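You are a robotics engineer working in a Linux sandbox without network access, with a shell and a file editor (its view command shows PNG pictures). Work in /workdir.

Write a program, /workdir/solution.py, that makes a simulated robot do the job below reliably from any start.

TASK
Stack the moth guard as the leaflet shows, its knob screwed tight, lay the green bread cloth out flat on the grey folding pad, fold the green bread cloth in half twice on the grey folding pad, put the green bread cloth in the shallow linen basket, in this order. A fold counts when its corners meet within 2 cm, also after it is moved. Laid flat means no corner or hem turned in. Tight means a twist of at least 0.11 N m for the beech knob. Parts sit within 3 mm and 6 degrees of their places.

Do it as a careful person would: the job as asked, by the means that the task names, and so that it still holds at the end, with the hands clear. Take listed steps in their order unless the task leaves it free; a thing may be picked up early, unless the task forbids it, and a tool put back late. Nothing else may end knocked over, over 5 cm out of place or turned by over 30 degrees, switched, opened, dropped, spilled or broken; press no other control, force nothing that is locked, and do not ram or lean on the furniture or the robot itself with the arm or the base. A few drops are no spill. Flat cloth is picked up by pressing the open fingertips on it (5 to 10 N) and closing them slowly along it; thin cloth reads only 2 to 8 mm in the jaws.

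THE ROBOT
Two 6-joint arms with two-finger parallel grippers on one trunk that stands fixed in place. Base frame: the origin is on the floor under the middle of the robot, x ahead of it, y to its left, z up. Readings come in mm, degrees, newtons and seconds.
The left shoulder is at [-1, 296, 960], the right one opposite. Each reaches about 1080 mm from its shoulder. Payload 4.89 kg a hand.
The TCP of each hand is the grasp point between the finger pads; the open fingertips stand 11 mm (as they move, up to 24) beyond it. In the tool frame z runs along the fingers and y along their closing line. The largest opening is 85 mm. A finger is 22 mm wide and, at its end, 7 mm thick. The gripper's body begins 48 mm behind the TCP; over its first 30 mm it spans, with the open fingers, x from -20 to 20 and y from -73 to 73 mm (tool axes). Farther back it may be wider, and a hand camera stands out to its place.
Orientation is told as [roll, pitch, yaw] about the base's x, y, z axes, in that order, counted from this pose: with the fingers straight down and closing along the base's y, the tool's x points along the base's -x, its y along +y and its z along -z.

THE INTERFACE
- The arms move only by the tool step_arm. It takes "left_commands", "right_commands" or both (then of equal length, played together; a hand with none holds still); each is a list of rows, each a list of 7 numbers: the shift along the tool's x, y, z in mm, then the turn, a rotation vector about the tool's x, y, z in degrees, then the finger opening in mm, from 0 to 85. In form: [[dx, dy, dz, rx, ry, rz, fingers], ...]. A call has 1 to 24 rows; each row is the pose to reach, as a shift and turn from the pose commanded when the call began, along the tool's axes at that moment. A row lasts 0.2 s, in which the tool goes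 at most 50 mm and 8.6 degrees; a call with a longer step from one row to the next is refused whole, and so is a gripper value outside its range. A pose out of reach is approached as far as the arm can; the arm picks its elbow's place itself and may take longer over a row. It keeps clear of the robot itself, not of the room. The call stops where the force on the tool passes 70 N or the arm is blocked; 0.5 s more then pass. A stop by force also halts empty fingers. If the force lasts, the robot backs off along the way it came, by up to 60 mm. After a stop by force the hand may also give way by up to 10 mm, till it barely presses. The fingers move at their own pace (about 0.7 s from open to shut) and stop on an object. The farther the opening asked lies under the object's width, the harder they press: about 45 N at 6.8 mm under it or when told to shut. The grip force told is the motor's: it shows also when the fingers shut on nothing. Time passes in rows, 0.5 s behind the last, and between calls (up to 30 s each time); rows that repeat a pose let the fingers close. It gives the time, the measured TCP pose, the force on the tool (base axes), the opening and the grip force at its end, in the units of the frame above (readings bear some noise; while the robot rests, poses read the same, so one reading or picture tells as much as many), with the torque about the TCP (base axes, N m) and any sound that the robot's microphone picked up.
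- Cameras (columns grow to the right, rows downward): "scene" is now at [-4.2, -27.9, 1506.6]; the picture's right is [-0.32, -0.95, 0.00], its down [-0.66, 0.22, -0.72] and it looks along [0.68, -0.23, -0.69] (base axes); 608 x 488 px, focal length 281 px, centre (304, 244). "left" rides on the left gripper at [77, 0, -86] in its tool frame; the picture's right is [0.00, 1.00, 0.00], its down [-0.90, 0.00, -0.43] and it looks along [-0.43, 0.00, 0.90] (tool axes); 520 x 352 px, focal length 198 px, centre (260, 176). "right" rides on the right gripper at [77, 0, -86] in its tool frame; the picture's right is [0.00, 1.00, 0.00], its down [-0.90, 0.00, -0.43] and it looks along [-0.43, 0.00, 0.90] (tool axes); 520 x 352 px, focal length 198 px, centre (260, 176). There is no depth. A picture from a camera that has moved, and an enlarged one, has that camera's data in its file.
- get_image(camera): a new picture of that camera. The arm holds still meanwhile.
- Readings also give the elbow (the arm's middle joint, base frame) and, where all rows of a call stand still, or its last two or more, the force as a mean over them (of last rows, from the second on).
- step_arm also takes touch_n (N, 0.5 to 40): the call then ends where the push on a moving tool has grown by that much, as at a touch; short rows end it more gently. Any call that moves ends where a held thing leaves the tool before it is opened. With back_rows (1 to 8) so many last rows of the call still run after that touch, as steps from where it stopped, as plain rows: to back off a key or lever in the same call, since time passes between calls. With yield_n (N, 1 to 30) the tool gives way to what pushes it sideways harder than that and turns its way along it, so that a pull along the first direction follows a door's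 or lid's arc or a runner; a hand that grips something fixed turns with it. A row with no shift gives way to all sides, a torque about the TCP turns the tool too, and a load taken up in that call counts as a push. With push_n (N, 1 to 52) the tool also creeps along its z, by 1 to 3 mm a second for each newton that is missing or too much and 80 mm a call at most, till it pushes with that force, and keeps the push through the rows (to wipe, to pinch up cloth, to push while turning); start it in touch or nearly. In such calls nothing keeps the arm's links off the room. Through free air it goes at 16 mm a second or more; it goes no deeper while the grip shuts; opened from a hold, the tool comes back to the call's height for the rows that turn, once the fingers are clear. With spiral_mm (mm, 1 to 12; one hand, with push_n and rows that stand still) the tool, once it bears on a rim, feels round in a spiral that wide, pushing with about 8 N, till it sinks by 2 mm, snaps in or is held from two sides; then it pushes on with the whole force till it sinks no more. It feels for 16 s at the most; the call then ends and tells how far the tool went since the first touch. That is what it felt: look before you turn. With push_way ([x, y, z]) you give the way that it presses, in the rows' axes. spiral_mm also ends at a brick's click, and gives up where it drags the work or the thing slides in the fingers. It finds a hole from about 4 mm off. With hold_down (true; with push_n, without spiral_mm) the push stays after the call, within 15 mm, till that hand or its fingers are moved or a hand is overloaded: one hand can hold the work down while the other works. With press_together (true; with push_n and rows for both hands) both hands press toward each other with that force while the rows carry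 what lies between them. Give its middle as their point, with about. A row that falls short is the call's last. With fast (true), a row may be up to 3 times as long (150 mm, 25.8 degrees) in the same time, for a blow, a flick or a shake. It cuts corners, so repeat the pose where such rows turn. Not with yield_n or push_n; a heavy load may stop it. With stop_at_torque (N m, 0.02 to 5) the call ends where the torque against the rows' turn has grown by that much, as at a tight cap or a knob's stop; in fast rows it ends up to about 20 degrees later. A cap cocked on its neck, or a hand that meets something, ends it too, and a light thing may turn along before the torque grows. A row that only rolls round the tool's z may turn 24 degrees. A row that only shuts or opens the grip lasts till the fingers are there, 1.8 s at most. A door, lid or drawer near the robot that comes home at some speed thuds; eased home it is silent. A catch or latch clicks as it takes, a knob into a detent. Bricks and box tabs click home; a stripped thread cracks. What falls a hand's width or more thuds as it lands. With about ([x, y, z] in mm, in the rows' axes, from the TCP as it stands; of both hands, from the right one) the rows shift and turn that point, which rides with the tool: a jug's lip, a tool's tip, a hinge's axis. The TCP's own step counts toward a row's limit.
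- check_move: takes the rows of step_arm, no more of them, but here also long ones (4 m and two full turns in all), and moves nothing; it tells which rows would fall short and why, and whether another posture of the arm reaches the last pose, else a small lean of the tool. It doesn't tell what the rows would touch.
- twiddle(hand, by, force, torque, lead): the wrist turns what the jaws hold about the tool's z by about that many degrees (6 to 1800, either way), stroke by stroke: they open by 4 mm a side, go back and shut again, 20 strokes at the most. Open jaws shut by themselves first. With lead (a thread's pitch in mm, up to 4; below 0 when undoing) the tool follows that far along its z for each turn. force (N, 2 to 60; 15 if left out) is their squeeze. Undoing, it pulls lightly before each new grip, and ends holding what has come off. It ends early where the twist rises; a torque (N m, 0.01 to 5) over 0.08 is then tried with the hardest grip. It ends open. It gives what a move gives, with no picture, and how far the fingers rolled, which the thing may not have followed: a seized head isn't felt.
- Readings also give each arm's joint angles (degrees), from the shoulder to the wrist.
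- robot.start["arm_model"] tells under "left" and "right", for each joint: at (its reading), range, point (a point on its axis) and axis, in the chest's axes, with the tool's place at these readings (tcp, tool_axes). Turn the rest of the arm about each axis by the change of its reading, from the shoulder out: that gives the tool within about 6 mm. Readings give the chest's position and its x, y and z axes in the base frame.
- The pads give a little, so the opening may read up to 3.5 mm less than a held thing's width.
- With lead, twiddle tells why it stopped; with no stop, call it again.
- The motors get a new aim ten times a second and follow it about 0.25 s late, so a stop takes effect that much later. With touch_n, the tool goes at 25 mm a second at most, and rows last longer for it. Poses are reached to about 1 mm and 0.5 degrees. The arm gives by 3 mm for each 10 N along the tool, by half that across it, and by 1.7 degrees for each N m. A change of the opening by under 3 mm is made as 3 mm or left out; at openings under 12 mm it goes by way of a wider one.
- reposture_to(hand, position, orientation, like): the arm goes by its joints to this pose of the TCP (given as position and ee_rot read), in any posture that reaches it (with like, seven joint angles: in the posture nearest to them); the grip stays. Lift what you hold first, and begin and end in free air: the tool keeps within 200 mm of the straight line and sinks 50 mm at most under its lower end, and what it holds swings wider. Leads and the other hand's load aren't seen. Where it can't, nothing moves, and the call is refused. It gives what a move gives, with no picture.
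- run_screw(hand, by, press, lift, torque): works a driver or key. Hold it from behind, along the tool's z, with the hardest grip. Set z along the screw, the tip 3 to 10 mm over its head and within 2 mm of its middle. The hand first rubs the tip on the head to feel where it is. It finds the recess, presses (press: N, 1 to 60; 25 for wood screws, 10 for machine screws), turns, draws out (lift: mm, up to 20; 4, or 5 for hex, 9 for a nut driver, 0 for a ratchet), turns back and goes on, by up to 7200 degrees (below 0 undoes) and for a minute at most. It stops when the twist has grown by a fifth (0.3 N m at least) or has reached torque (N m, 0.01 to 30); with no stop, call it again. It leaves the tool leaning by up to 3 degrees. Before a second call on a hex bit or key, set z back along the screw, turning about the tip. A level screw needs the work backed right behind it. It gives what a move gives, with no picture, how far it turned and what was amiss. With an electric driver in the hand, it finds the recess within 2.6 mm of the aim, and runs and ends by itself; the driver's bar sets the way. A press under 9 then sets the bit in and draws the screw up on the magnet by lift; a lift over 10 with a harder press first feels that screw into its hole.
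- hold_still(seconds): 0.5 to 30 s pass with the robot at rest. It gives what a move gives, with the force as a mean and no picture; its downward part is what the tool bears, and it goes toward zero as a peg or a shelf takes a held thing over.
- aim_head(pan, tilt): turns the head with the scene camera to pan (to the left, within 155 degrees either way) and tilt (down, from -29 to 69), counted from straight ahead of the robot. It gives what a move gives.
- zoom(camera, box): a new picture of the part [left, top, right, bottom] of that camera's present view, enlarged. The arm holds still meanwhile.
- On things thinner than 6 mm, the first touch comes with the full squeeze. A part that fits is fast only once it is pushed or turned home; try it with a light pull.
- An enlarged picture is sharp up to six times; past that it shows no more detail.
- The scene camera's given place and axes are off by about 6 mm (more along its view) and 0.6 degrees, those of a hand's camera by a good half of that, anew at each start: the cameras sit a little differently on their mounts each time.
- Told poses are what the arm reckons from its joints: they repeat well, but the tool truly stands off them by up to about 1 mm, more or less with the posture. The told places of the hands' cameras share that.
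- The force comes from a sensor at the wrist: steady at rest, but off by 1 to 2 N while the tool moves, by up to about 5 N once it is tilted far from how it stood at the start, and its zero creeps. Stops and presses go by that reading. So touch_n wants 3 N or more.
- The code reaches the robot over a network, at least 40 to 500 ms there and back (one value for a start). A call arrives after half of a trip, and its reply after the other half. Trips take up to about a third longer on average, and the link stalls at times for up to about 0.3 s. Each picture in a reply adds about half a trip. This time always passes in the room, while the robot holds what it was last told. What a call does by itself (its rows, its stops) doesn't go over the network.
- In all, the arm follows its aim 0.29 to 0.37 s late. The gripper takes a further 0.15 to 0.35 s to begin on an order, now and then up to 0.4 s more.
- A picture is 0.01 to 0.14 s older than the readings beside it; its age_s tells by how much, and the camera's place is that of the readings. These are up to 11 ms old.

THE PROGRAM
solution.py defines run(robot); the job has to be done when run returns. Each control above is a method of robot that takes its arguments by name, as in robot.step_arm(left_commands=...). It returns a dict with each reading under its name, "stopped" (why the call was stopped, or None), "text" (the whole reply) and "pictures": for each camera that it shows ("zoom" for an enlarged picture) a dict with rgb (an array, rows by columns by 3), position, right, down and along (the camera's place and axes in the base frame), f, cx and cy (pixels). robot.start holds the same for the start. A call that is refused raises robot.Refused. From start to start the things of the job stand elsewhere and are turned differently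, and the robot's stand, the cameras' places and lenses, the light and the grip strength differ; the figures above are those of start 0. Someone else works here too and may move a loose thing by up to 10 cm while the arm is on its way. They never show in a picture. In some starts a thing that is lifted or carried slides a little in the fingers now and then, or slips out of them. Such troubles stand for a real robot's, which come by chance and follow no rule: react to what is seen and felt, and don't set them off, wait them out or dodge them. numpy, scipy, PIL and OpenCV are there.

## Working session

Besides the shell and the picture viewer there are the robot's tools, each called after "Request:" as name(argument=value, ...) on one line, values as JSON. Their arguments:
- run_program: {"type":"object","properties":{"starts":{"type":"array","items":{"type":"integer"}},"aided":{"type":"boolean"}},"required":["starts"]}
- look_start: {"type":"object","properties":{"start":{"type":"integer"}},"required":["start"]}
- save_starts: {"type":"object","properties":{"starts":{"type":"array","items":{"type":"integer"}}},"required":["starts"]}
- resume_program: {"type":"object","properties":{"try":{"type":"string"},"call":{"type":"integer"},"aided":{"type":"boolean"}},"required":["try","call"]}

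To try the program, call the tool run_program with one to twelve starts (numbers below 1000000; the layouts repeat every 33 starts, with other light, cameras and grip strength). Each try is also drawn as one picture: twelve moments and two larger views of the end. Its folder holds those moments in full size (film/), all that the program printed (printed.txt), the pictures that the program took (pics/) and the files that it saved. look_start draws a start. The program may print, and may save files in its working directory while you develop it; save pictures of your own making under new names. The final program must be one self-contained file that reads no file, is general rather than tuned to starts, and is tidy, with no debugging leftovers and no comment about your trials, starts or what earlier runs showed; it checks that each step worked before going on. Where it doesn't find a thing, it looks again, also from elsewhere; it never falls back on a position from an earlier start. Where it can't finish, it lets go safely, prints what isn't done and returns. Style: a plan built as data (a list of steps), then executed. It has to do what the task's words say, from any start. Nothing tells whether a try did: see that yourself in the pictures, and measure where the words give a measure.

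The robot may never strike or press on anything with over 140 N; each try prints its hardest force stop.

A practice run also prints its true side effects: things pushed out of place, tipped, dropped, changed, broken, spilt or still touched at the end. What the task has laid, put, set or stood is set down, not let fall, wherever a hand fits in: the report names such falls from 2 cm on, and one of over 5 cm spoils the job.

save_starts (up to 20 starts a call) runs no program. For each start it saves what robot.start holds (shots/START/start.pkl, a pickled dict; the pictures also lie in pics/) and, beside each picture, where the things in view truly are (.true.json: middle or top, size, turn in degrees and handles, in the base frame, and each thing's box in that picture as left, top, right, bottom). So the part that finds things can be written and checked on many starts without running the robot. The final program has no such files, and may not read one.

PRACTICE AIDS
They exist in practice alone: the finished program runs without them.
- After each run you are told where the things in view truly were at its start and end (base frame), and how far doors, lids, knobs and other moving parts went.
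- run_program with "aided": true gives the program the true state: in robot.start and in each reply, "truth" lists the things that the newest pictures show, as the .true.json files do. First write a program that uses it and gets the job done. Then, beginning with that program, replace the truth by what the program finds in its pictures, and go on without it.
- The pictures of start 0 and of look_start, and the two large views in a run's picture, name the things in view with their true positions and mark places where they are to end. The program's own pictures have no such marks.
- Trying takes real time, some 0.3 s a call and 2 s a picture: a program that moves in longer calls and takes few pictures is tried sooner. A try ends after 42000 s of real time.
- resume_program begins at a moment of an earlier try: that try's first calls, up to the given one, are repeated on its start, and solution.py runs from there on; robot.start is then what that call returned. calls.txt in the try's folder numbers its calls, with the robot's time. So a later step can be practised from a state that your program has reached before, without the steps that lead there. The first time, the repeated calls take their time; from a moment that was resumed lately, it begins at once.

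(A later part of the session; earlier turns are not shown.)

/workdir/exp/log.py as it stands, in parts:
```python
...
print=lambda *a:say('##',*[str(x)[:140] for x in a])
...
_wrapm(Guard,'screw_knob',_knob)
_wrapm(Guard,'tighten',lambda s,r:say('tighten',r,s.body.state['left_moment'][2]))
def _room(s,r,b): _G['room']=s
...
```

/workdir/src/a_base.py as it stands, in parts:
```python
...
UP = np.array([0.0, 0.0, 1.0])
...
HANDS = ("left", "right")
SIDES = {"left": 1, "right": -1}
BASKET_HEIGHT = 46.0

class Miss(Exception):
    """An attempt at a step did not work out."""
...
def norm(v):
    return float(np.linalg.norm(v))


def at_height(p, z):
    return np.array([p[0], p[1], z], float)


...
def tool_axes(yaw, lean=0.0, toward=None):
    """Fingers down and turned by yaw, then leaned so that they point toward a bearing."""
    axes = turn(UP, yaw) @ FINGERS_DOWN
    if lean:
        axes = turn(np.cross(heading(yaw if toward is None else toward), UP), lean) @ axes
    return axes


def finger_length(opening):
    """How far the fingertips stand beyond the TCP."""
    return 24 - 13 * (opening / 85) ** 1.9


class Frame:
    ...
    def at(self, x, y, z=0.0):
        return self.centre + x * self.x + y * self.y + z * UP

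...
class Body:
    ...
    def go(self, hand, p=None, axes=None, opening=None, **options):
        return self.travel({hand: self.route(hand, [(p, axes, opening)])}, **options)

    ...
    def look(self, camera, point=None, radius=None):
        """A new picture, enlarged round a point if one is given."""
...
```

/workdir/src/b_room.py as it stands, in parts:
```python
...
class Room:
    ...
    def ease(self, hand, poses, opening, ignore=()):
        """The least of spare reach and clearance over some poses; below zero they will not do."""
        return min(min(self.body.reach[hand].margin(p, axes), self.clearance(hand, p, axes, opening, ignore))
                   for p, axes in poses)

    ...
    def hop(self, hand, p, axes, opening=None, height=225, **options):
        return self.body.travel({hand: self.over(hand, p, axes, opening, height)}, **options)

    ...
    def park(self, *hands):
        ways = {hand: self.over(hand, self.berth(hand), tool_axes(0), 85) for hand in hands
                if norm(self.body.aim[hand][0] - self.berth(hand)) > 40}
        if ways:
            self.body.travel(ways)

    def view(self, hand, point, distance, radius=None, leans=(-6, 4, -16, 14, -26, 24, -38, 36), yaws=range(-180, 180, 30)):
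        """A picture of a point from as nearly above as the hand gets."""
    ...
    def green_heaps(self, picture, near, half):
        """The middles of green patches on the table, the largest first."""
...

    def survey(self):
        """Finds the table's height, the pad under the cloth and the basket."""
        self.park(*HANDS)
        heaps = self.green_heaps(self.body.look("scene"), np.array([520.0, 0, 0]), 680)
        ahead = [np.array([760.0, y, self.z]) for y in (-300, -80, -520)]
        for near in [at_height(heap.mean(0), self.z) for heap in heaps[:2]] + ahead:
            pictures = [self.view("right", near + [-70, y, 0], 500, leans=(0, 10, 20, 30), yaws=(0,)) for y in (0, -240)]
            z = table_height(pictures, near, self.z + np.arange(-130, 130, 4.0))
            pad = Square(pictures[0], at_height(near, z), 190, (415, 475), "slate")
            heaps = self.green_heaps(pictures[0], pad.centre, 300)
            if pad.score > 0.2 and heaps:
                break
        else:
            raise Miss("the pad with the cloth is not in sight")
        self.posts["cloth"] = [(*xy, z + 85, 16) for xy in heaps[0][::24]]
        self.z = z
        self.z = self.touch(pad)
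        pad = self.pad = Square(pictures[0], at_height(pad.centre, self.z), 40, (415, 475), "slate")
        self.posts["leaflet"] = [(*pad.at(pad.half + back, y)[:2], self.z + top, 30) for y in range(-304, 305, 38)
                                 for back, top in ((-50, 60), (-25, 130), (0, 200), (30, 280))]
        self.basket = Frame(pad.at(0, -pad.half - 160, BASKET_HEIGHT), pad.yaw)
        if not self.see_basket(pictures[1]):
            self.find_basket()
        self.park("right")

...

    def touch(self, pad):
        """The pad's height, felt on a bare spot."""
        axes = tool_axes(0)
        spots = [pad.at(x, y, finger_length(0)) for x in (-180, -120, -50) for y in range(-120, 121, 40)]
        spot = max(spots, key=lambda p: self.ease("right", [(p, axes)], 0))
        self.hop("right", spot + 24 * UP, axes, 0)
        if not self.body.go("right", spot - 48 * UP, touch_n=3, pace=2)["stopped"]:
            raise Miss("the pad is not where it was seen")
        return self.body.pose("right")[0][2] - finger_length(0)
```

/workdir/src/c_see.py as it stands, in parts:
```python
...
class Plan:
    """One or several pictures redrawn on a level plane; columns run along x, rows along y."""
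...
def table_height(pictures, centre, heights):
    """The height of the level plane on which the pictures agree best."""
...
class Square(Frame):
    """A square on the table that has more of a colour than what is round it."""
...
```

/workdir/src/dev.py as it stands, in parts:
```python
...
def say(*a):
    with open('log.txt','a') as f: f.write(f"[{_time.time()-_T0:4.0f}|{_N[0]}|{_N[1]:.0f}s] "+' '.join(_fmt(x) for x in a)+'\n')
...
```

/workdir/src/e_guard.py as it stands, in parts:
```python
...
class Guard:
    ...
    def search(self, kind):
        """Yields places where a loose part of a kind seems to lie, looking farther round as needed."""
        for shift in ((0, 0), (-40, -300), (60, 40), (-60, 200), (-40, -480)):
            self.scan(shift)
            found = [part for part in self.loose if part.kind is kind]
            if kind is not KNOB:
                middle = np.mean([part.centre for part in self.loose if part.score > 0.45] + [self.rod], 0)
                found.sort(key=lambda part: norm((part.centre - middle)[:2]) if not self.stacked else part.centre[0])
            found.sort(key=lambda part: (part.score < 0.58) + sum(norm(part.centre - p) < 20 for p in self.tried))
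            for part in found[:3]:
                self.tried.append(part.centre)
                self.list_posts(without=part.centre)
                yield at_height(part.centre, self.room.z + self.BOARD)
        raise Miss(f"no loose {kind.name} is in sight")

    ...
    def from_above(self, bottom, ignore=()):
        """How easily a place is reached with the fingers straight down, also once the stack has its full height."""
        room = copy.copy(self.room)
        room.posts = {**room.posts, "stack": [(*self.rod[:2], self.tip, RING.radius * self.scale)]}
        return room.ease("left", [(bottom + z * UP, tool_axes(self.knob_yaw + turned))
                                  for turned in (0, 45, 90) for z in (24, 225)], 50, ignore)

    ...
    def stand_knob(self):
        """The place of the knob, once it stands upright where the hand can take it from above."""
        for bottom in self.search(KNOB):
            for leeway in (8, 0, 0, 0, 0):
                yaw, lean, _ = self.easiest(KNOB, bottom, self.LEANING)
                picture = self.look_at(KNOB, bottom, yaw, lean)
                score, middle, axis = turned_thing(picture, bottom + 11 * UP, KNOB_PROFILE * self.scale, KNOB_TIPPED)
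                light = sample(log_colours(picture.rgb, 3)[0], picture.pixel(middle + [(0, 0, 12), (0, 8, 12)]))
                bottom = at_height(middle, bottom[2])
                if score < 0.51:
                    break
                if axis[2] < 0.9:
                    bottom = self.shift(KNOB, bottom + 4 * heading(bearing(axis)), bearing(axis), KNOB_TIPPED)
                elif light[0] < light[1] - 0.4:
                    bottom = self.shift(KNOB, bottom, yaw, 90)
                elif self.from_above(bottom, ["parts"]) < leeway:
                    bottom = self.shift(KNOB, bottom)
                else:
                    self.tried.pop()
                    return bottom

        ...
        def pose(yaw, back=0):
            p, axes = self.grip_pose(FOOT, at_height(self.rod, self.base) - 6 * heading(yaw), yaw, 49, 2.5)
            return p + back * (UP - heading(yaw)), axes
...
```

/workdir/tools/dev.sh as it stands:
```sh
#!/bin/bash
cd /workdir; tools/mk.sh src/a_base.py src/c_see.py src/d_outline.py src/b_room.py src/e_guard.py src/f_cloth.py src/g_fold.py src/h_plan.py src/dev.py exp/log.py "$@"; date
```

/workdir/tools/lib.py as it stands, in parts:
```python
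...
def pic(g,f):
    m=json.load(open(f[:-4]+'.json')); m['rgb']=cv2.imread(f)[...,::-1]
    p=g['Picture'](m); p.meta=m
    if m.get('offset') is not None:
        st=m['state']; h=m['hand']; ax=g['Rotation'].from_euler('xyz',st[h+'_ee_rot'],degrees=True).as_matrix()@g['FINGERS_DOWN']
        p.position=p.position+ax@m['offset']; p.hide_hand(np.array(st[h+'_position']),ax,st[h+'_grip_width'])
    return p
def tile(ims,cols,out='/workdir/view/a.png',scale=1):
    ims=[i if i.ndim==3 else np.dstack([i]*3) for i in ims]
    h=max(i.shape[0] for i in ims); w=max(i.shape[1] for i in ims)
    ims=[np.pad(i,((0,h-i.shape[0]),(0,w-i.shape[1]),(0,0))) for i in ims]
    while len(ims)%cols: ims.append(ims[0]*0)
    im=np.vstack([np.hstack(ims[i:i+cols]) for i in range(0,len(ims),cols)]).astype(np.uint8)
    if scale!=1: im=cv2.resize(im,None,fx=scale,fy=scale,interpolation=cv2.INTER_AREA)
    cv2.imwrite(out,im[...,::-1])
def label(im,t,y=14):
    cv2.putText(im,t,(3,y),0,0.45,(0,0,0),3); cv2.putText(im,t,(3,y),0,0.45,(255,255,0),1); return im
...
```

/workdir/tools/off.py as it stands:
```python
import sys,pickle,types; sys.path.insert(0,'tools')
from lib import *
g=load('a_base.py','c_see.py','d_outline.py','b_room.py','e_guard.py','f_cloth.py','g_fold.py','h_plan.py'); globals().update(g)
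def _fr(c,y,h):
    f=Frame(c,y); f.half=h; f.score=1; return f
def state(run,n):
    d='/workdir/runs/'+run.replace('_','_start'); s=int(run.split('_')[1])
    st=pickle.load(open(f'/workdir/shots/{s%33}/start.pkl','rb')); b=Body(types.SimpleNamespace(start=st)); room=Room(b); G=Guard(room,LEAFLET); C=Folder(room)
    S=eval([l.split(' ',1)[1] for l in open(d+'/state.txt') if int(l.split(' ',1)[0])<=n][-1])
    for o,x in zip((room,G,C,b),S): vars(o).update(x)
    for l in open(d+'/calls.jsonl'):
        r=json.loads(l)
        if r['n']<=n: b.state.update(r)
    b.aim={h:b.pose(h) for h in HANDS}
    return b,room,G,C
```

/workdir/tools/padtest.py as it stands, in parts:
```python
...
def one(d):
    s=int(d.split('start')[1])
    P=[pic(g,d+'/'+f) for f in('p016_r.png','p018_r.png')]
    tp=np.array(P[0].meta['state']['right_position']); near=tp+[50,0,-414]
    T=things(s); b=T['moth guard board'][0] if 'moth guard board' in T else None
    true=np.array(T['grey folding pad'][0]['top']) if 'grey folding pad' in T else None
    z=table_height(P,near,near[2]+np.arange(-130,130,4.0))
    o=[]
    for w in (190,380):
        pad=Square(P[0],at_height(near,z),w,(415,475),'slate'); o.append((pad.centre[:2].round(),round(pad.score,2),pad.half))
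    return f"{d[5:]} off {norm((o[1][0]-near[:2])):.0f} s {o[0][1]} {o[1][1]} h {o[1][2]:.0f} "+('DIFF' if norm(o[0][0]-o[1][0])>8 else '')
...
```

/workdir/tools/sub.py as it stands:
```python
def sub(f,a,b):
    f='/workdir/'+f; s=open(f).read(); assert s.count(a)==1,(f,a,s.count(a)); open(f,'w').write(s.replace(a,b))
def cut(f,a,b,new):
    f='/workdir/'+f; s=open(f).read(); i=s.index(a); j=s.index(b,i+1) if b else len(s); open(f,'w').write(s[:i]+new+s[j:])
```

View /workdir/view/a.png

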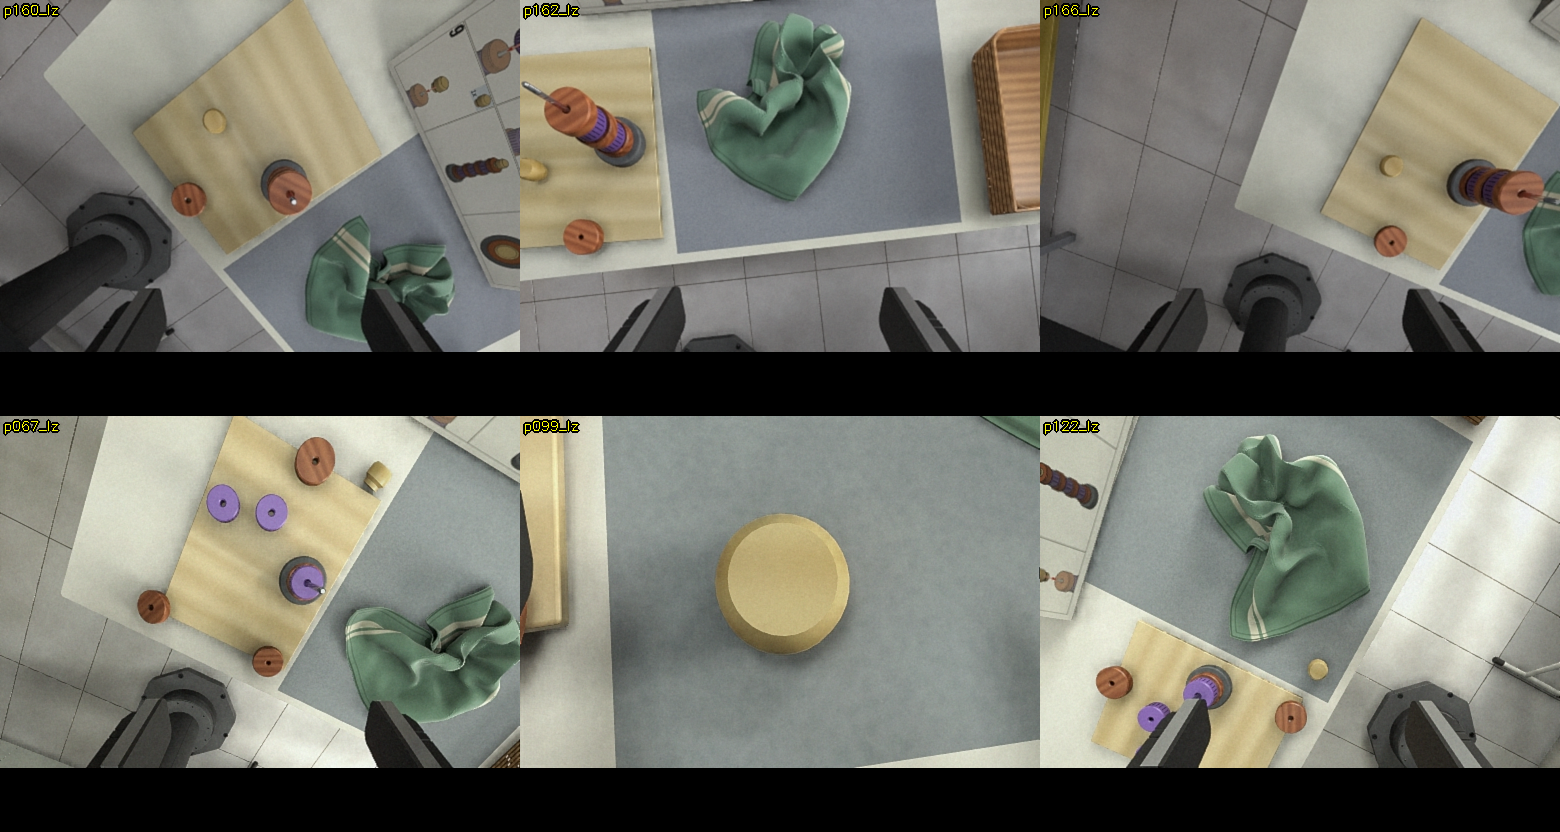

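```bash
cd /workdir && python3 - <<'E'
import sys; sys.path.insert(0,'tools')
from sub import *
sub('src/e_guard.py','for shift in ((0, 0), (-40, -300), (60, 40), (-60, 200), (-40, -480)):','for shift in ((0, 0), (-40, -300), (200, 150), (-60, 200), (170, -140), (-40, -480)):')
sub('src/e_guard.py','for leeway in (8, 0, 0, 0, 0):','for moves in range(5):')
sub('src/e_guard.py','elif self.from_above(bottom, ["parts"]) < leeway:','elif not moves and self.from_above(bottom, ["parts"]) < 8:')
cut('src/b_room.py','    def survey(self):','        self.posts["leaflet"]','''    def sight_pad(self, near):
        """Looks for the pad round a place, moving over it; gives the pad, the green heaps on it and two pictures."""
        for _ in range(3):
            pictures = [self.view("right", near + [-70, y, 0], 500, leans=(0, 10, 20, 30), yaws=(0,)) for y in (0, -240)]
            z = table_height(pictures, near, self.z + np.arange(-130, 130, 4.0))
            pad = Square(pictures[0], at_height(near, z), 400, PAD_SIDES, "slate")
            if norm((pad.centre - near)[:2]) < 170:
                break
            near = at_height(pad.at(-60, 0), self.z)
        return pad, self.green_heaps(pictures[0], pad.centre, pad.half + 30), pictures

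    def survey(self):
        """Finds the table's height, the pad under the cloth and the basket."""
        self.park(*HANDS)
        patches = self.green_heaps(self.body.look("scene"), np.array([520.0, 0, 0]), 680)
        places = [patch.mean(0) for patch in patches[:2]] + [(760, y) for y in (-300, -80, -520)]
        for place in places:
            pad, heaps, pictures = self.sight_pad(at_height(place, self.z))
            if pad.score > 0.2 and heaps:
                self.posts["cloth"] = [(*xy, pad.centre[2] + 85, 16) for xy in heaps[0][::24]]
                if self.touch(pad):
                    break
        else:
            raise Miss("the pad with the cloth is not in sight")
        self.z = self.body.pose("right")[0][2] - finger_length(0)
        pad = self.pad = Square(pictures[0], at_height(pad.centre, self.z), 40, PAD_SIDES, "slate")
''')
cut('src/b_room.py','    def touch(self, pad):',None,'''    def touch(self, pad):
        """Feels for the pad on a bare spot; tells whether it is there."""
        axes = tool_axes(0)
        spots = [pad.at(x, y, finger_length(0)) for x in (-180, -120, -50) for y in range(-120, 121, 40)]
        spot = max(spots, key=lambda p: self.ease("right", [(p, axes)], 0))
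        self.hop("right", spot + 24 * UP, axes, 0)
        return bool(self.body.go("right", spot - 48 * UP, touch_n=3, pace=2)["stopped"])
''')
sub('src/a_base.py','BASKET_HEIGHT = 46.0','PAD_SIDES = (415, 475)\nBASKET_HEIGHT = 46.0')
sub('exp/log.py',"lambda s,r:say('tighten',r,s.body.state['left_moment'][2])","lambda s,r,k:say('tighten',r,s.body.state['left_moment'][2],k)")
E
cat exp/mix.py; cat src/f_cloth.py
```

```text
# guard only for starts 495..527, cloth only otherwise
_LIMIT=3000
_c2=Body.call
def _timed(self,name,**k):
    if _time.time()-_T0>_LIMIT: raise RuntimeError('time')
    return _c2(self,name,**k)
Body.call=_timed
def _run(robot):
    room=Room(Body(robot)); plan=make_plan(room); execute(plan[:2])
    if _START//1000%2==0: part=plan[2:11]
    else:
        part=plan[11:]; c=room.pad.at(-70,275); room.posts['guard']=[(*c[:2],room.z+25,40),(*c[:2],room.z+175,35)]
    try: say('LEFT',[s.goal[:12] for s in execute(part)][:1])
    except RuntimeError: say('TIME')


# ---------------------------------------------------------------- the cloth

class Cloth:
    """Handles the cloth. Hands are placed by their tips; a hand's yaw is the way in which the cloth leaves it."""

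    TIP = 20.0
    OVERHANG = 16.0
    GAP = 3.5
    INSET = 14.0

    def __init__(self, room):
        self.room, self.body = room, room.body
        self.side = 358.0
        self.splay = {"left": 45, "right": 45}
        self.lean = {"left": 48, "right": 48}
        self.edge = None
        self.idle = 0.0

    def tip(self, hand):
        p, axes = self.body.aim[hand]
        return p + self.TIP * axes[:, 2]

    def span(self):
        return norm(self.tip("left") - self.tip("right"))

    def holds(self, hand):
        return self.body.opening[hand] == 0 and self.body.width(hand) > 1.0

    def check_hold(self, *hands):
        if not all(map(self.holds, hands)):
            raise Miss("the cloth has slipped from the jaws")

    def stance(self, hand, tip, yaw, opening=30):
        """The least leaning pose that brings a hand's tip to a place, and how easy it is."""
        radial, options = bearing(tip - self.body.reach[hand].base), []
        for lean in range(0, 73, 4):
            for aside in (0, 20, -20, 40) if lean else (0,):
                axes = tool_axes(yaw, lean, radial + aside)
                pose = tip - self.TIP * axes[:, 2], axes
                options.append((pose, self.room.ease(hand, [pose], opening)))
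                if options[-1][1] > 6:
                    return options[-1]
        return max(options, key=lambda option: option[1])

    def carry(self, *stops, **options):
        """Moves through stops that map hands to (tip, yaw)."""
        ways = {hand: [(*self.stance(hand, *stop[hand])[0], None) for stop in stops] for hand in stops[0]}
        return self.body.travel(ways, **options)

    def abreast(self, middle, span, yaw):
        """A stop with both hands side by side, facing a bearing."""
        return {hand: (middle + side * span / 2 * heading(yaw + 90), yaw - side * self.splay[hand])
                for hand, side in SIDES.items()}

    def lip(self, hand, place, opening=0, yaw=None, lean=None):
        """The row that puts the lower fingertip at a place, with one finger above the other and the camera outward."""
        yaw = self.edge.yaw if yaw is None else yaw
        axes = tool_axes(yaw - 90 * SIDES[hand], self.lean[hand] if lean is None else lean, yaw)
        return place + axes @ [0, SIDES[hand] * opening / 2, -finger_length(opening)], axes, opening

    def feel_edge(self):
        """Finds the table's near edge with both hands, and how far they can lean there."""
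        room, body, pad, points = self.room, self.body, self.room.pad, []
        for hand, side in SIDES.items():
            def row(x, z):
                return self.lip(hand, pad.at(x, 140 * side, z), 60, pad.yaw, 42)
            for x in -pad.half - np.array([38, 70, 100]):
                room.hop(hand, *row(x, 12))
                if not body.go(hand, *row(x, -10), touch_n=4, pace=4)["stopped"]:
                    break
            if not body.go(hand, *row(x + 48, -10), touch_n=3, pace=2)["stopped"]:
                raise Miss("the table's edge is not beside the pad")
            points.append(at_height(pad.at(0, 140 * side) + body.pose(hand)[0] - row(0, 0)[0], room.z))
            body.go(hand, body.aim[hand][0] - 15 * pad.x)
        self.edge = Frame(np.mean(points, 0), bearing(points[0] - points[1]) - 90)
        room.park(*HANDS)
        if abs(self.edge.yaw - pad.yaw) > 2.5:
            raise Miss("the table's edge does not run along the pad")
        for hand, side in SIDES.items():
            for self.lean[hand] in (48, 45, 42, 39, 36, 32):
                way = [self.lip(hand, self.edge.at(x, y * side, z), opening)
                       for y in (65 + 65 * side, 190) for x, z, opening in ((-44, 250, 0), (-44, 10, 0), (-38, -26, 70))]
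                if body.reaches(hand, room.over(hand, *way[0]) + way):
                    break

    def overview(self):
        """The cloth's outline; it is looked for on the pad first and then to both sides."""
        room = self.room
        for y in (0, -330, 200):
            outline = Outline(room.sweep(room.pad.at(0, y)), room.pad.at(0, y, 2))
            if outline.area > 8000:
                return outline
        raise Miss("the cloth is not in sight")

    def setting(self, hand, place, yaw, opening, shift=0.0):
        """The least leaning pose that sets the fingertips on the table and can slide them, and how easy it is."""
        options = []
        for lean in sorted(range(-40, 41, 8), key=abs):
            axes = tool_axes(yaw, lean)
            p = at_height(place, self.room.z) - axes @ [11 * np.sign(lean), 0, finger_length(opening)]
            options.append(((p, axes), min(4, self.room.ease(hand, [(p, axes), (p + shift, axes)], opening))))
        return max(options, key=lambda option: option[1])

    def hover(self, places, opening, shift=0.0):
        """Brings open fingertips over the cloth; places maps hands to (place, yaw)."""
        poses = {hand: self.setting(hand, *places[hand], opening, shift)[0] for hand in places}
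        self.body.travel({hand: self.room.over(hand, p + 24 * UP, axes, opening) for hand, (p, axes) in poses.items()})

    def press(self, *hands):
        """Sets the hovering fingertips on the cloth, noting first what the force sensors read in free air."""
        self.idle = max(-3.0, *(self.body.force(hand)[2] for hand in hands))
        for hand in hands:
            if not self.body.go(hand, self.body.aim[hand][0] - 40 * UP, touch_n=4, pace=4)["stopped"]:
                raise Miss("the fingers have missed the table")

    def glide(self, hands, pivot, *stops):
        """Slides and turns the cloth under the fingertips, so that a point of it passes stops (place, angle);
        then lifts them."""
        body, track = self.body, [(np.zeros(3), 0.0)]
        for place, angle in stops:
            shift, turned = track[-1]
            track += [(shift + min(1, 1.6 * t) * (at_height(place - pivot, 0) - shift), turned + t * (angle - turned))
                      for t in np.linspace(0, 1, 2 + int(abs(angle - turned) / 7.5))[1:]]
        ways = {h: [(pivot + shift + turn(UP, angle) @ (body.aim[h][0] - pivot), turn(UP, angle) @ body.aim[h][1], None)
                    for shift, angle in track[1:]] for h in hands}
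        body.travel(ways, pace=14, push_n=4 + self.idle, push_way=(-UP @ body.aim[hands[-1]][1]).tolist())
        with suppress(Slip):
            body.travel({h: [(body.aim[h][0] + 40 * UP, None, None)] for h in hands})

    def swivel(self, middle, angle, place, rest):
        """Turns the cloth about its middle at a place, and slides it on to where it is to rest."""
        self.hover({"right": (middle, self.edge.yaw - 90 * round(angle / 240))}, 85)
        self.press("right")
        self.glide(["right"], middle, (place, angle), (rest, angle))

    def sight_end(self, hands, left, right):
        """Where the cloth's two near corners lie. One that is hidden is taken to be as far off as the other."""
        pictures, yaw, errors = [self.body.look(h) for h in hands], bearing(left - right) - 90, []
        for picture, corner, side in ((pictures[0], left, 1), (pictures[-1], right, -1)):
            with suppress(Miss):
                errors.append(near_corner(picture, corner, yaw, side) - corner)
        return (left + errors[0], right + errors[-1]) if errors else (left, right)

    def offer(self, left, right, y, overhang=OVERHANG):
        """Slides the end between two corners out over the table's edge; gives the width of that end."""
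        end, width = Frame((left + right) / 2, bearing(left - right) - 90), norm(left - right)
        wide = width > 0.75 * self.side
        across = {h: side * (width / 2 - 52) for h, side in SIDES.items()} if wide else {"right": 0}
        self.hover({h: (end.at(58, a), end.yaw) for h, a in across.items()}, 60 if wide else 85)
        left, right = self.sight_end(across, left, right)
        self.press(*across)
        self.glide(list(across), (left + right) / 2, (self.edge.at(-overhang, y), self.edge.yaw + 90 - bearing(left - right)))
        return norm(left - right)

    def clamp(self, across, wiping, overhang=OVERHANG):
        """Scoops the overhang up with the lower fingers and shuts the jaws on it; across maps hands to places.
        Wiping hands first run outward along the hem with their jaws ajar, which opens a corner that is bent."""
        room, body, edge, gap = self.room, self.body, self.edge, self.GAP

        def row(hand, x, z, opening, inward=24):
            return self.lip(hand, edge.at(-x, across[hand] - SIDES[hand] * inward * (hand in wiping), z), opening)
        under = [(overhang + 16, -22, 70), (overhang, -30, 70), (gap, -30, 70)]
        body.travel({h: room.over(h, *row(h, overhang + 16, 25, 70), height=110) + [row(h, *stop) for stop in under]
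                     for h in across})
        rise = [(gap, -23, 62), (gap + 2, -18, 56), (gap + 4, -14, 50), (gap + 4, -8, 42), (gap + 1, -2, 34), (gap, 2, 26), (2, 3, 17)]
        wipe = (24, 24, 24, 19, 14, 9, 4)
        with suppress(Slip):
            body.travel({h: [row(h, *stop) for stop in rise] + [row(h, 1, 3, 9 * (h in wiping), inward) for inward in wipe]
                         for h in across})
        body.travel({h: [row(h, 1, 3, 9 * (h in wiping), 0), row(h, 1, 3, 0, 0)] for h in across}, pace=5)
        self.check_hold(*across)
        self.splay = {h: 90 for h in HANDS}

    def release(self, *hands):
        body = self.body
        body.travel({h: [(None, None, 56), (body.aim[h][0] + 70 * UP - 30 * body.aim[h][1][:, 2], None, None)]
                     for h in hands}, pace=20)

    def let_go(self):
        """Puts the cloth down on the pad if a hand may hold it, and takes both hands away."""
        room, body, pad = self.room, self.body, self.room.pad
        shut = [h for h in HANDS if body.opening[h] == 0 and body.width(h) < 20]
        for hand in HANDS:
            if hand not in shut:
                if pad.local(self.tip(hand))[0] < 25 - pad.half and self.tip(hand)[2] < room.z + 50:
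                    body.go(hand, body.aim[hand][0] - 35 * pad.x + 8 * UP)
                room.park(hand)
        if any(self.tip(h)[2] > room.z + 25 or pad.local(self.tip(h))[0] < -200 for h in shut):
            span = np.clip(self.span(), 160, 220) * (len(shut) - 1)
            body.travel({h: [(body.aim[h][0] + 150 * (self.tip(h)[2] < room.z + 150) * UP, None, None)] for h in shut})
            stops = [self.abreast(pad.at(x, 20, z), span, pad.yaw) for x, z in ((-150, 500), (-70, 450), (-50, 300), (-70, 40))]
            self.carry(*({h: stop[h] for h in shut} for stop in stops), pace=30)
        if shut:
            self.release(*shut)
            room.park(*HANDS)


class Spreader(Cloth):
    """Lays the cloth out flat: it finds corners by letting it hang, and lays it down from two of them."""

    BLUNT = 8.5

    def grab_heap(self, outline):
        """The right hand takes the cloth wherever it is thickest."""
        room, body = self.room, self.body
        depth = ndimage.distance_transform_edt(outline.mask & (self.edge.local(outline.plan.xy)[..., 0] > 0))
        inner = outline.plan.xy[depth > 0.8 * depth.max()]
        grips = [self.stance("right", at_height(random.choice(inner), room.z + 5), random.uniform(-30, 60), 60)
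                 for _ in range(8)]
        p, axes = max(grips, key=lambda grip: min(grip[1], 6) - grip[0][1][2, 2])[0]
        room.hop("right", p + 90 * UP, axes, 56)
        body.travel({"right": [(p + z * UP, None, None) for z in range(44, -16, -4)]}, touch_n=3)
        body.go("right", opening=0, push_n=5)
        self.check_hold("right")
        body.go("right", body.reach["right"].nearest(p + 200 * UP, axes))

    def sight_lowest(self, taker, holder, yaw):
        """The lowest tip of the hanging cloth, seen from three sides once it is so low that the table is behind it."""
        room, body = self.room, self.body
        aim = at_height(self.tip(holder), room.z + 240)
        for _ in range(4):
            self.check_hold(holder)
            pictures = []
            for turned in (-33, 33, 0):
                room.hop(taker, aim + 95 * UP - 175 * heading(yaw + turned), tool_axes(yaw + turned, 52), 85, height=0)
                pictures.append(body.look(taker, aim, 135))
            tip = lowest_tip(pictures, self.tip(holder), room.z + 60)
            above = 90 if tip is None else tip[2] - aim[2]
            if -75 < above < 15:
                return tip
            place = self.tip(holder) - (above + 35) * UP
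            if place[2] < room.z + 300:
                break
            self.carry({holder: (place, -45 * SIDES[holder])})
        raise Miss("the cloth does not hang from the hand")

    def take_lowest(self, taker, holder, height=640):
        """One hand lifts the cloth and the other takes its lowest point; where that eludes it, it aims nearer the middle."""
        room, body = self.room, self.body
        place = room.pad.at(-110, 40, height)
        yaw = bearing(place - body.reach[taker].base) - 8 * SIDES[taker]
        self.carry({holder: (place, -45 * SIDES[holder])})
        for bite, depth, inward in ((14, 9, 0), (24, 4, 0.4), (36, 0, 0.8)):
            tip = self.sight_lowest(taker, holder, yaw)
            goal = tip + bite * UP + inward * at_height(place - tip, 0)
            axes = max((tool_axes(yaw + turned, lean) for turned in (0, 15, -15) for lean in (74, 62)), key=lambda a: min(
                6, room.ease(taker, [(goal - back * a[:, 2] - 34 * UP, a) for back in (4, 80)], 70)))
            grip = goal - depth * axes[:, 2]
            nearer = body.reach[taker].nearest(grip, axes, 8) - grip
            if norm(nearer) > 1:
                body.go(holder, body.aim[holder][0] + nearer, pace=12)
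            below = grip + nearer - 34 * UP
            body.travel({taker: [(below - 70 * axes[:, 2], axes, 70), (below, None, None),
                                 (below + 34 * UP, None, None), (None, None, None), (None, None, 0)]}, pace=30)
            if self.holds(taker):
                self.splay[taker] = 70
                return
            body.travel({taker: [(None, None, 70), (below, None, None), (below - 70 * axes[:, 2], None, None)]})
        raise Miss("the lowest corner of the cloth eludes the jaws")

    def hand_over(self, holder):
        """Both hands come level and one lets go."""
        room, body = self.room, self.body
        self.carry(self.abreast(room.pad.at(-110, 40 + 50 * SIDES[holder], 560), min(self.span() - 15, 220), room.pad.yaw))
        body.go(holder, opening=85)
        room.park(holder)

    def stretch(self, start, yaw, length):
        """Lifts the cloth by both grips, ready to be laid from a place, and draws it taut between them."""
        middle = start - 0.45 * length * heading(yaw) + (length + 70) * UP
        span = min(self.span() - 25, 380)
        self.carry(self.abreast(middle, span, wrap(yaw, 180)), pace=32)
        self.check_hold(*HANDS)
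        self.carry(self.abreast(middle, min(span + 200, 1.45 * self.side), wrap(yaw, 180)), pace=4.5, touch_n=3)
        self.check_hold(*HANDS)

    def lay(self, start, yaw, length, way, slack=0):
        """Lowers the stretched cloth from a place and draws it a way along the pad, so that it trails toward a bearing.
        It sinks slowly at first, so that its corners are swept back. Near the table the right hand comes inward by some slack."""
        span, facing, stops = self.span() - 10, wrap(yaw, 180), []
        curve = [(-0.03, 1.2), (0, 1.05), (0.2, 0.97), (0.42, 0.85), (0.62, 0.69), (0.79, 0.48), (0.9, 0.28)]
        for x, z in [*(np.array(curve) * [way, length]), (way, 10)]:
            inward = slack * (z < 70)
            middle = start - x * heading(yaw) + z * UP + inward / 2 * heading(facing + 90)
            stops.append(self.abreast(middle, span - inward, facing))
        self.carry(*stops, pace=32)
        self.check_hold(*HANDS)

    def corner_toward(self, outline, way):
        """The outline's corner that juts out farthest toward a bearing: its tip and the way inward."""
        tip = outline.rim[np.argmax(outline.rim @ heading(way)[:2])]
        for corner in outline.corners:
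            if norm(corner.tip - tip) < 25:
                return at_height(corner.tip, self.room.z), bearing(corner.inward)
        near = outline.plan.xy[outline.mask & (np.linalg.norm(outline.plan.xy - tip, axis=-1) < 45)]
        return at_height(tip, self.room.z), bearing(near.mean(0) - tip)

    def pinch(self, tip, inward):
        """The right hand takes a corner: one finger stands beside its hem, and the other pushes the cloth against it."""
        body = self.body
        for opening, inset, beyond in ((38, 15, 3), (50, 22, 3), (44, 48, 0), (50, 72, -8)):
            place = tip + inset * heading(inward + 45) + (opening / 2 - beyond) * heading(inward - 45)
            self.hover({"right": (place, inward + 45)}, opening)
            self.press("right")
            p, axes = body.aim["right"]
            with suppress(Slip):
                body.play({"right": [(p, axes, opening), (p, axes, 0)]}, push_n=8 + self.idle, push_way=(-UP @ axes).tolist())
                body.go("right", p + 12 * UP, pace=4)
                if body.width("right") > 1.4:
                    self.splay["right"] = 90
                    return
            body.go("right", p + 12 * UP, opening=30)
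        raise Miss("a corner of the cloth eludes the jaws")

    def take_diagonal(self):
        """The hands take the lowest point in turn until they hold opposite corners."""
        for _ in range(3):
            for taker, holder in (HANDS[::-1], HANDS):
                self.hand_over(taker)
                self.take_lowest(taker, holder)
            if self.span() > 1.05 * self.side:
                return

    def pick_up(self, outline):
        """Gets opposite corners into the hands. Of the corners that lie open, it begins with the one across from
        the worst; if there is none, it begins anywhere."""
        quad = Quad(outline, self.edge.yaw)
        worst = quad.corners[np.argmax(quad.blunt), :2]
        corners = [corner for corner in outline.corners if self.edge.local(corner.tip)[0] > 12 and min(corner.length.values()) > 80
                   and self.setting("right", corner.tip, bearing(corner.inward) + 45, 40)[1] > 0]
        if corners:
            corner = max(corners, key=lambda c: norm(c.tip - worst))
            self.pinch(at_height(corner.tip, self.room.z), bearing(corner.inward))
            self.body.go("right", at_height(outline.middle, self.room.z + 330) - 90 * self.edge.x, tool_axes(45))
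            self.take_lowest("left", "right")
        else:
            self.grab_heap(outline)
            self.take_lowest("left", "right", 450)
        if self.span() < 1.05 * self.side:
            self.take_diagonal()

    def take_neighbours(self):
        """Gets two neighbouring corners into the hands, by way of a triangle laid down from two opposite ones."""
        yaw = self.room.pad.yaw + 215
        start = self.room.pad.at(-30, 0) + 232 * heading(yaw)
        self.stretch(start, yaw, 0.7 * self.side)
        self.lay(start, yaw, 0.59 * self.side, 240, slack=80)
        self.release("right")
        outline = self.overview()
        offsets = outline.rim - self.tip("left")[:2]
        apart = np.linalg.norm(offsets, axis=1)
        angles = np.degrees(np.arctan2(offsets[:, 1], offsets[:, 0]))
        self.pinch(*self.corner_toward(outline, angles[apart > 0.6 * apart.max()].min() - 35))
        self.splay["left"] = 0

    def spread(self):
        """Once the cloth hangs open, lays it down with its held hem over the table's edge, where that falls open."""
        pad, edge = self.room.pad, self.edge
        start = pad.at(70, -10)
        for _ in range(5):
            self.stretch(start, edge.yaw, self.side - 20)
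            tips = [self.tip(h) for h in HANDS]
            length = sheet_length(self.body.look("scene", np.mean(tips, 0) - 200 * UP, 300), *tips)
            if length:
                self.lay(start, edge.yaw, length, edge.local(start)[0] + max(74, length - 255))
                return self.release("right")
            self.take_diagonal()
            self.take_neighbours()
        raise Miss("the cloth does not hang open")

    def draw_back(self, outline):
        """Draws the part that hangs over the table's edge up onto the pad. The left hand lets go once the right
        one has the cloth under its fingers."""
        body, edge, quad = self.body, self.edge, Quad(outline, self.edge.yaw)
        places = edge.local(outline.plan.xy)
        inner = places[ndimage.distance_transform_edt(outline.mask & (places[..., 0] > 0)) > 42]
        if not len(inner):
            raise Miss("too little of the cloth lies on the table")
        askew = wrap(bearing(quad.corners[3] - quad.corners[2]) - 90 - edge.yaw)
        hem, length = quad.corners[2:].mean(0), quad.sides[2]
        if abs(askew) > 35 or abs(length / self.side - 1) > 0.07:
            askew, hem, length = 0, edge.at(inner[:, 0].max() + 42, (inner[:, 1].min() + inner[:, 1].max()) / 2), self.side
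        goal = edge.at(np.clip(edge.local(hem)[0] + 14, length + 20, length + 30), -10)
        place = edge.at(*inner[np.argmin(np.linalg.norm(inner - edge.local(hem), axis=1))])
        self.hover({"right": (place, edge.yaw + askew)}, 70, at_height(goal - hem, 0))
        self.press("right")
        if body.opening["left"] == 0:
            touching = body.aim["right"][0]
            body.go("right", touching - 4 * UP)
            self.release("left")
            self.room.park("left")
            with suppress(Slip):
                body.go("right", touching)
        self.glide(["right"], hem, (goal, -askew))

    def smooth(self, tip, outward):
        """Wipes a corner that stands up outward and presses it down."""
        self.hover({"right": (tip - 44 * outward, wrap(bearing(outward), 180))}, 0, 38 * outward)
        self.press("right")
        p = self.body.pose("right")[0]
        self.body.travel({"right": [(p + x * outward + z * UP, None, None) for x, z in ((0, 3), (38, 3), (38, -3), (38, 24))]},
                         pace=7)

    def bluntness(self, outline):
        """How much of its most blunt corner is missing, if the cloth is spread out; otherwise infinity."""
        quad = Quad(outline, self.edge.yaw)
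        spread = (quad.sides.min() > 0.88 * self.side and np.ptp(quad.sides) < 24 and quad.skew < 18
                  and np.abs(quad.tips - quad.corners).max() < 24 and quad.ragged < 20 and min(quad.hems) > 0.6)
        return quad.blunt.max() if spread else math.inf

    def take_hem(self, outline):
        """Takes the corners of the near hem; tells whether that lies straight enough for it."""
        edge = self.edge
        for left, right in permutations([at_height(corner.tip, self.room.z) for corner in outline.corners], 2):
            if (abs(norm(left - right) / self.side - 1) < 0.06 and abs(wrap(bearing(left - right) - 90 - edge.yaw)) < 25
                    and edge.local(left)[0] < edge.local(outline.middle)[0] - 70):
                half = self.offer(left, right, -15) / 2 - self.INSET
                self.clamp({h: side * half - 15 for h, side in SIDES.items()}, HANDS)
                self.body.travel({h: [(self.body.aim[h][0] + 90 * UP + 20 * edge.x, None, None)] for h in HANDS}, pace=24)
                return True
        return False

    def flatten(self):
        """Spreads the cloth until it lies flat. A corner that stands up is smoothed. For one that is turned in,
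        the cloth is first laid anew, since pressing would set the crease."""
        edge = self.edge
        self.room.posts.pop("cloth", None)
        lays = relays = draws = wipes = 0
        while True:
            outline = self.overview()
            overhangs = edge.local(outline.rim)[:, 0].min() < 2
            if self.body.opening["left"] == 0 or overhangs and draws < 2:
                draws += 1
                self.draw_back(outline)
                continue
            bluntness = math.inf if overhangs else self.bluntness(outline)
            if bluntness < (6, 7, self.BLUNT)[wipes]:
                return
            if bluntness < (20 if relays else 11.5, 11.5, 0)[wipes]:
                wipes += 1
                quad = Quad(outline, edge.yaw)
                for tip in quad.tips[quad.blunt > 6]:
                    self.smooth(tip, unit(tip - quad.middle))
                continue
            if lays == 4:
                raise Miss("the cloth does not come to lie flat")
            relays += 1
            if relays > 1 or not self.take_hem(outline):
                relays = 0
                self.pick_up(outline)
                self.take_neighbours()
            self.spread()
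            lays, draws, wipes = lays + 1, 0, 0
```

```bash
cd /workdir && cat src/g_fold.py; cat > /tmp/t.py <<'E'
import sys; sys.path.insert(0,'tools')
from off import *
for d in ('054_818','040_677','042_747','054_822','054_803','048_781'):
    b,room,G,C=state('054_803',30); room.z=735
    dd='runs/'+d.replace('_','_start')
    H=room.green_heaps(pic(g,dd+'/p014_s.png'),np.array([520.,0,0]),680); print(d,[(h.mean(0).round(),len(h)) for h in H])
    P=[pic(g,dd+'/'+f) for f in('p016_r.png','p018_r.png')]
    near=np.array(P[0].meta['state']['right_position'])+[50,0,-414]
    z=table_height(P,near,near[2]+np.arange(-130,130,4.0)); import time; t=time.time()
    pad=Square(P[0],at_height(near,z),400,PAD_SIDES,'slate'); print('  ',pad.centre.round(),pad.score,round(time.time()-t),[[(h.mean(0).round(),len(h)) for h in room.green_heaps(P[0],pad.centre,w)] for w in (300,pad.half+30)])
E
python3 /tmp/t.py
```

```text
class Folder(Spreader):
    """Folds the cloth and puts it away. Its near end is slid over the table's edge, so that the jaws get all layers."""

    TOLERANCE = {2: 18, 4: 19}
    BITE = 30.0

    def __init__(self, room):
        super().__init__(room)
        self.sizes = {}

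    def dangle(self, hand, frame, place, least):
        """The least leaning row in which a hand holds the cloth at a place in a frame."""
        rows = [self.lip(hand, frame.at(*place), 0, frame.yaw, lean) for lean in range(least, 69, 4)]
        return max(rows, key=lambda row: min(6, self.body.reach[hand].margin(*row[:2])))

    def withdraw(self):
        """Opens both hands and draws their lower fingers out from under the hem."""
        ways, back = {}, -self.edge.x
        for hand, side in SIDES.items():
            p, axes = self.body.aim[hand]
            p = p + 13 * side * axes[:, 1]
            ways[hand] = [(p + shift, None, 30) for shift in (0, 0, 0, 40 * back + 6 * UP, 65 * back + 50 * UP)]
        self.body.travel(ways, pace=14)

    def double(self, quad, length, y, layers, lead):
        """Hangs the cloth by its near end, draws its lower half onto the pad and lays the upper half back on that.
        The hands end ahead of the lower hem by a lead (x, y), since the held hem falls back when it is let go."""
        body, edge = self.body, self.edge
        width = self.offer(*quad.corners[:2], y)
        half = width / 2 - self.INSET

        def move(frame, way, wider=0.0, **options):
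            body.travel({h: [self.dangle(h, frame, (x, side * (half + wider), z), self.lean[h]) for x, z in way]
                         for h, side in SIDES.items()}, **options)
            self.check_hold(*HANDS)
        self.clamp({h: y + side * half for h, side in SIDES.items()}, HANDS if layers == 1 else ["right"])
        track = Frame(edge.at(0, y), edge.yaw)
        move(track, [(10, 50)])
        move(track, [(10, 50)], 9, touch_n=3, pace=0.6)
        half = max(half, self.span() / 2 - 1)
        move(track, [(46, length - 40), (36, length + 10), (-39, length + 10), (-39, length - 100)], pace=30)
        hem = 275 - 0.655 * length
        move(track, [(56, length - 105), (190, 0.62 * length), (275, 0.48 * length), (245, 0.38 * length),
                     (hem + 110, 0.3 * length), (hem + 72, 0.2 * length)], pace=22)
        left, right = (track.at(hem + 10, side * width / 2, layers) for side in SIDES.values())
        for way in ([(11, 58)], [(3, 34), (0, 9 + 2 * layers), (-3, 9 + 2 * layers)]):
            left, right = self.sight_end(HANDS, left, right)
            end = Frame(at_height((left + right) / 2, self.room.z), bearing(left - right) - 90)
            move(Frame(end.at(*lead), end.yaw), way, pace=14)
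        self.withdraw()
        self.room.park("left")

    def misfit(self, quad, layers):
        """About how far the corners of the folded cloth are apart, from how much larger it is than it should be."""
        width, depth = self.sizes[layers]
        if layers == 2 and quad.sides[0] < quad.sides[1]:
            width, depth = depth, width
        excess = np.abs(quad.sides - [width, depth, width, depth])
        halved = np.array([width, depth]) < 0.75 * self.side
        return max(norm(excess.reshape(2, 2).max(0) * (1 + halved)), quad.blunt.max(), quad.ragged)

    def inspect(self, layers, outline=None, allowance=0):
        quad = Quad(outline or self.overview(), self.edge.yaw)
        if self.misfit(quad, layers) > self.TOLERANCE[layers] + allowance:
            raise Undone("the corners of the cloth do not meet")
        return quad

    def fold_once(self):
        outline = self.overview()
        if self.bluntness(outline) > self.BLUNT + 1.5:
            raise Undone("the cloth does not lie flat")
        quad = Quad(outline, self.edge.yaw)
        length = quad.sides[1::2].mean()
        self.sizes[2] = quad.sides[2] + 2, length / 2 - 1
        self.double(quad, length - 3, -15, 1, (self.OVERHANG + 13, -9))
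        self.inspect(2)

    def fold_again(self):
        """Turns the strip end-on, which may bend it until it is hung up, and doubles it."""
        edge, quad = self.edge, self.inspect(2)
        width, length = sorted(quad.sides.reshape(2, 2).mean(0))
        self.sizes[4] = width + 2, length / 2 - 2
        if quad.sides[0] > quad.sides[1]:
            self.swivel(quad.middle, edge.yaw + 95 - quad.yaw, *(edge.at(length / 2 + x, 40) for x in (-8, 6)))
            quad = self.inspect(2, allowance=18)
        self.double(quad, length - 3, 72, 2, (self.OVERHANG + 11.5 + 0.4 * (48 - self.lean["right"]), 1))
        self.inspect(4)

    def lay_in(self, length):
        """Sets the hanging tip of the cloth into a far corner of the basket and lays the rest down toward the near one."""
        body, basket = self.body, self.room.basket
        floor, far = Frame(at_height(basket.centre, self.room.z + 5), basket.yaw - 45), 1.1 * basket.half
        curve = [(0, 1.22, 10), (0, 1, 10), (0.17, 0.85, 14), (0.36, 0.72, 18), (0.52, 0.52, 34), (0.66, 0.28, 42)]
        way = [((far - x * length, 0, z * length), lean) for x, z, lean in curve]
        body.travel({"right": [self.dangle("right", floor, *stop) for stop in way]}, pace=16)
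        way = [((-0.56 * basket.half, 0, z), lean) for z, lean in ((45, 38), (15, 31))]
        body.travel({"right": [self.dangle("right", floor, *stop) for stop in way]}, pace=8)
        self.check_hold("right")
        p, axes = body.aim["right"]
        body.travel({"right": [(p - back * axes[:, 2], None, 18) for back in (0, 0, 0, 70)]}, pace=12)

    def stow(self):
        """Carries the folded cloth by its four corners, so that they stay together, and lays it into the basket."""
        room, body, edge = self.room, self.body, self.edge
        room.find_basket()
        quad = self.inspect(4)
        if edge.local(quad.middle)[1] < -room.pad.half:
            raise Undone("the cloth has left the pad")
        outward = quad.corners[np.argmax(quad.hems + np.roll(quad.hems, 1))] - quad.middle
        self.swivel(quad.middle, 1.03 * wrap(edge.yaw + 180 - bearing(outward)),
                    *(edge.at(norm(outward) + x, 0) for x in (20, -self.BITE)))
        self.clamp({"right": 0}, (), self.BITE)
        length = 2 * norm(outward) - self.BITE
        way = [(edge, (10, 0, 60), 38), (edge, (85, 0, length - 20), 10), (edge, (105, 0, length + 70), 10),
               (room.basket, (-30, 0, length + 30), 10)]
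        body.travel({"right": [self.dangle("right", *stop) for stop in way]}, pace=24)
        self.check_hold("right")
        room.see_basket(body.look("right"))
        self.lay_in(length)
        picture = room.view("right", at_height(room.basket.centre, room.z), 400, 190)
        room.see_basket(picture)
        quad = self.inspect(4, Outline(picture, at_height(room.basket.centre, room.z + 9)), allowance=6)
        if np.abs(room.basket.local(quad.corners)).max() > room.basket.half:
            raise Undone("the cloth lies over the basket's rim")
        room.park(*HANDS)
054_818 [(array([ 451., -253.]), 1960), (array([ 681., -314.]), 1780)]
   [ 778. -336.  759.] 0.3365291357040405 2 [[(array([ 695., -327.]), 2032)], [(array([ 694., -328.]), 1991)]]
040_677 [(array([ 425., -324.]), 2706), (array([ 745., -336.]), 1580)]
   [ 776. -387.  738.] 0.29359352588653564 2 [[(array([ 779., -349.]), 1453)], [(array([ 783., -347.]), 1381)]]
042_747 [(array([ 518., -205.]), 4905), (array([ 867., -227.]), 1615), (array([ 908., -559.]), 601)]
   [ 848. -241.  737.] 0.3578474223613739 2 [[(array([ 869., -209.]), 1340)], [(array([ 869., -208.]), 1353)]]
054_822 [(array([ 818., -271.]), 2594), (array([ 501., -274.]), 2592), (array([506., 621.]), 1227)]
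   [ 395. -247.  747.] 0.30603039264678955 2 [[], []]
054_803 [(array([ 773., -272.]), 2794)]
   [ 848. -298.  754.] 0.5328200459480286 2 [[(array([ 796., -273.]), 2606)], [(array([ 797., -274.]), 2584)]]
048_781 [(array([ 811., -294.]), 1469)]
   [ 822. -297.  754.] 0.49389976263046265 2 [[(array([ 800., -274.]), 1316)], [(array([ 799., -274.]), 1301)]]
```

```bash
cd /workdir && cat > /tmp/t.py <<'E'
import sys; sys.path.insert(0,'tools')
from off import *
ims=[]
for d in ('054_822','048_785','042_736','054_799','040_677','042_747'):
    dd='runs/'+d.replace('_','_start')
    P=[pic(g,dd+'/'+f) for f in('p016_r.png','p018_r.png')]
    near=np.array(P[0].meta['state']['right_position'])+[50,0,-414]
    z=table_height(P,near,near[2]+np.arange(-130,130,4.0))
    pad=Square(P[0],at_height(near,z),380,PAD_SIDES,'slate')
    plan=Plan(P[0],pad.centre,450,3.0); im=plan.rgb.copy()
    c=np.array([pad.at(a*pad.half,b*pad.half)[:2] for a,b in((1,1),(1,-1),(-1,-1),(-1,1))])
    for q in np.int32((c-plan.origin)/3): cv2.circle(im,tuple(map(int,q)),2,(255,0,0),-1)
    ims.append(label(im,f'{d} z{z:.0f} {pad.score:.2f} h{pad.half}'))
tile(ims,3,scale=1.6)
E
rm -f view/a.png; python3 /tmp/t.py
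```

```text
(no output)
```

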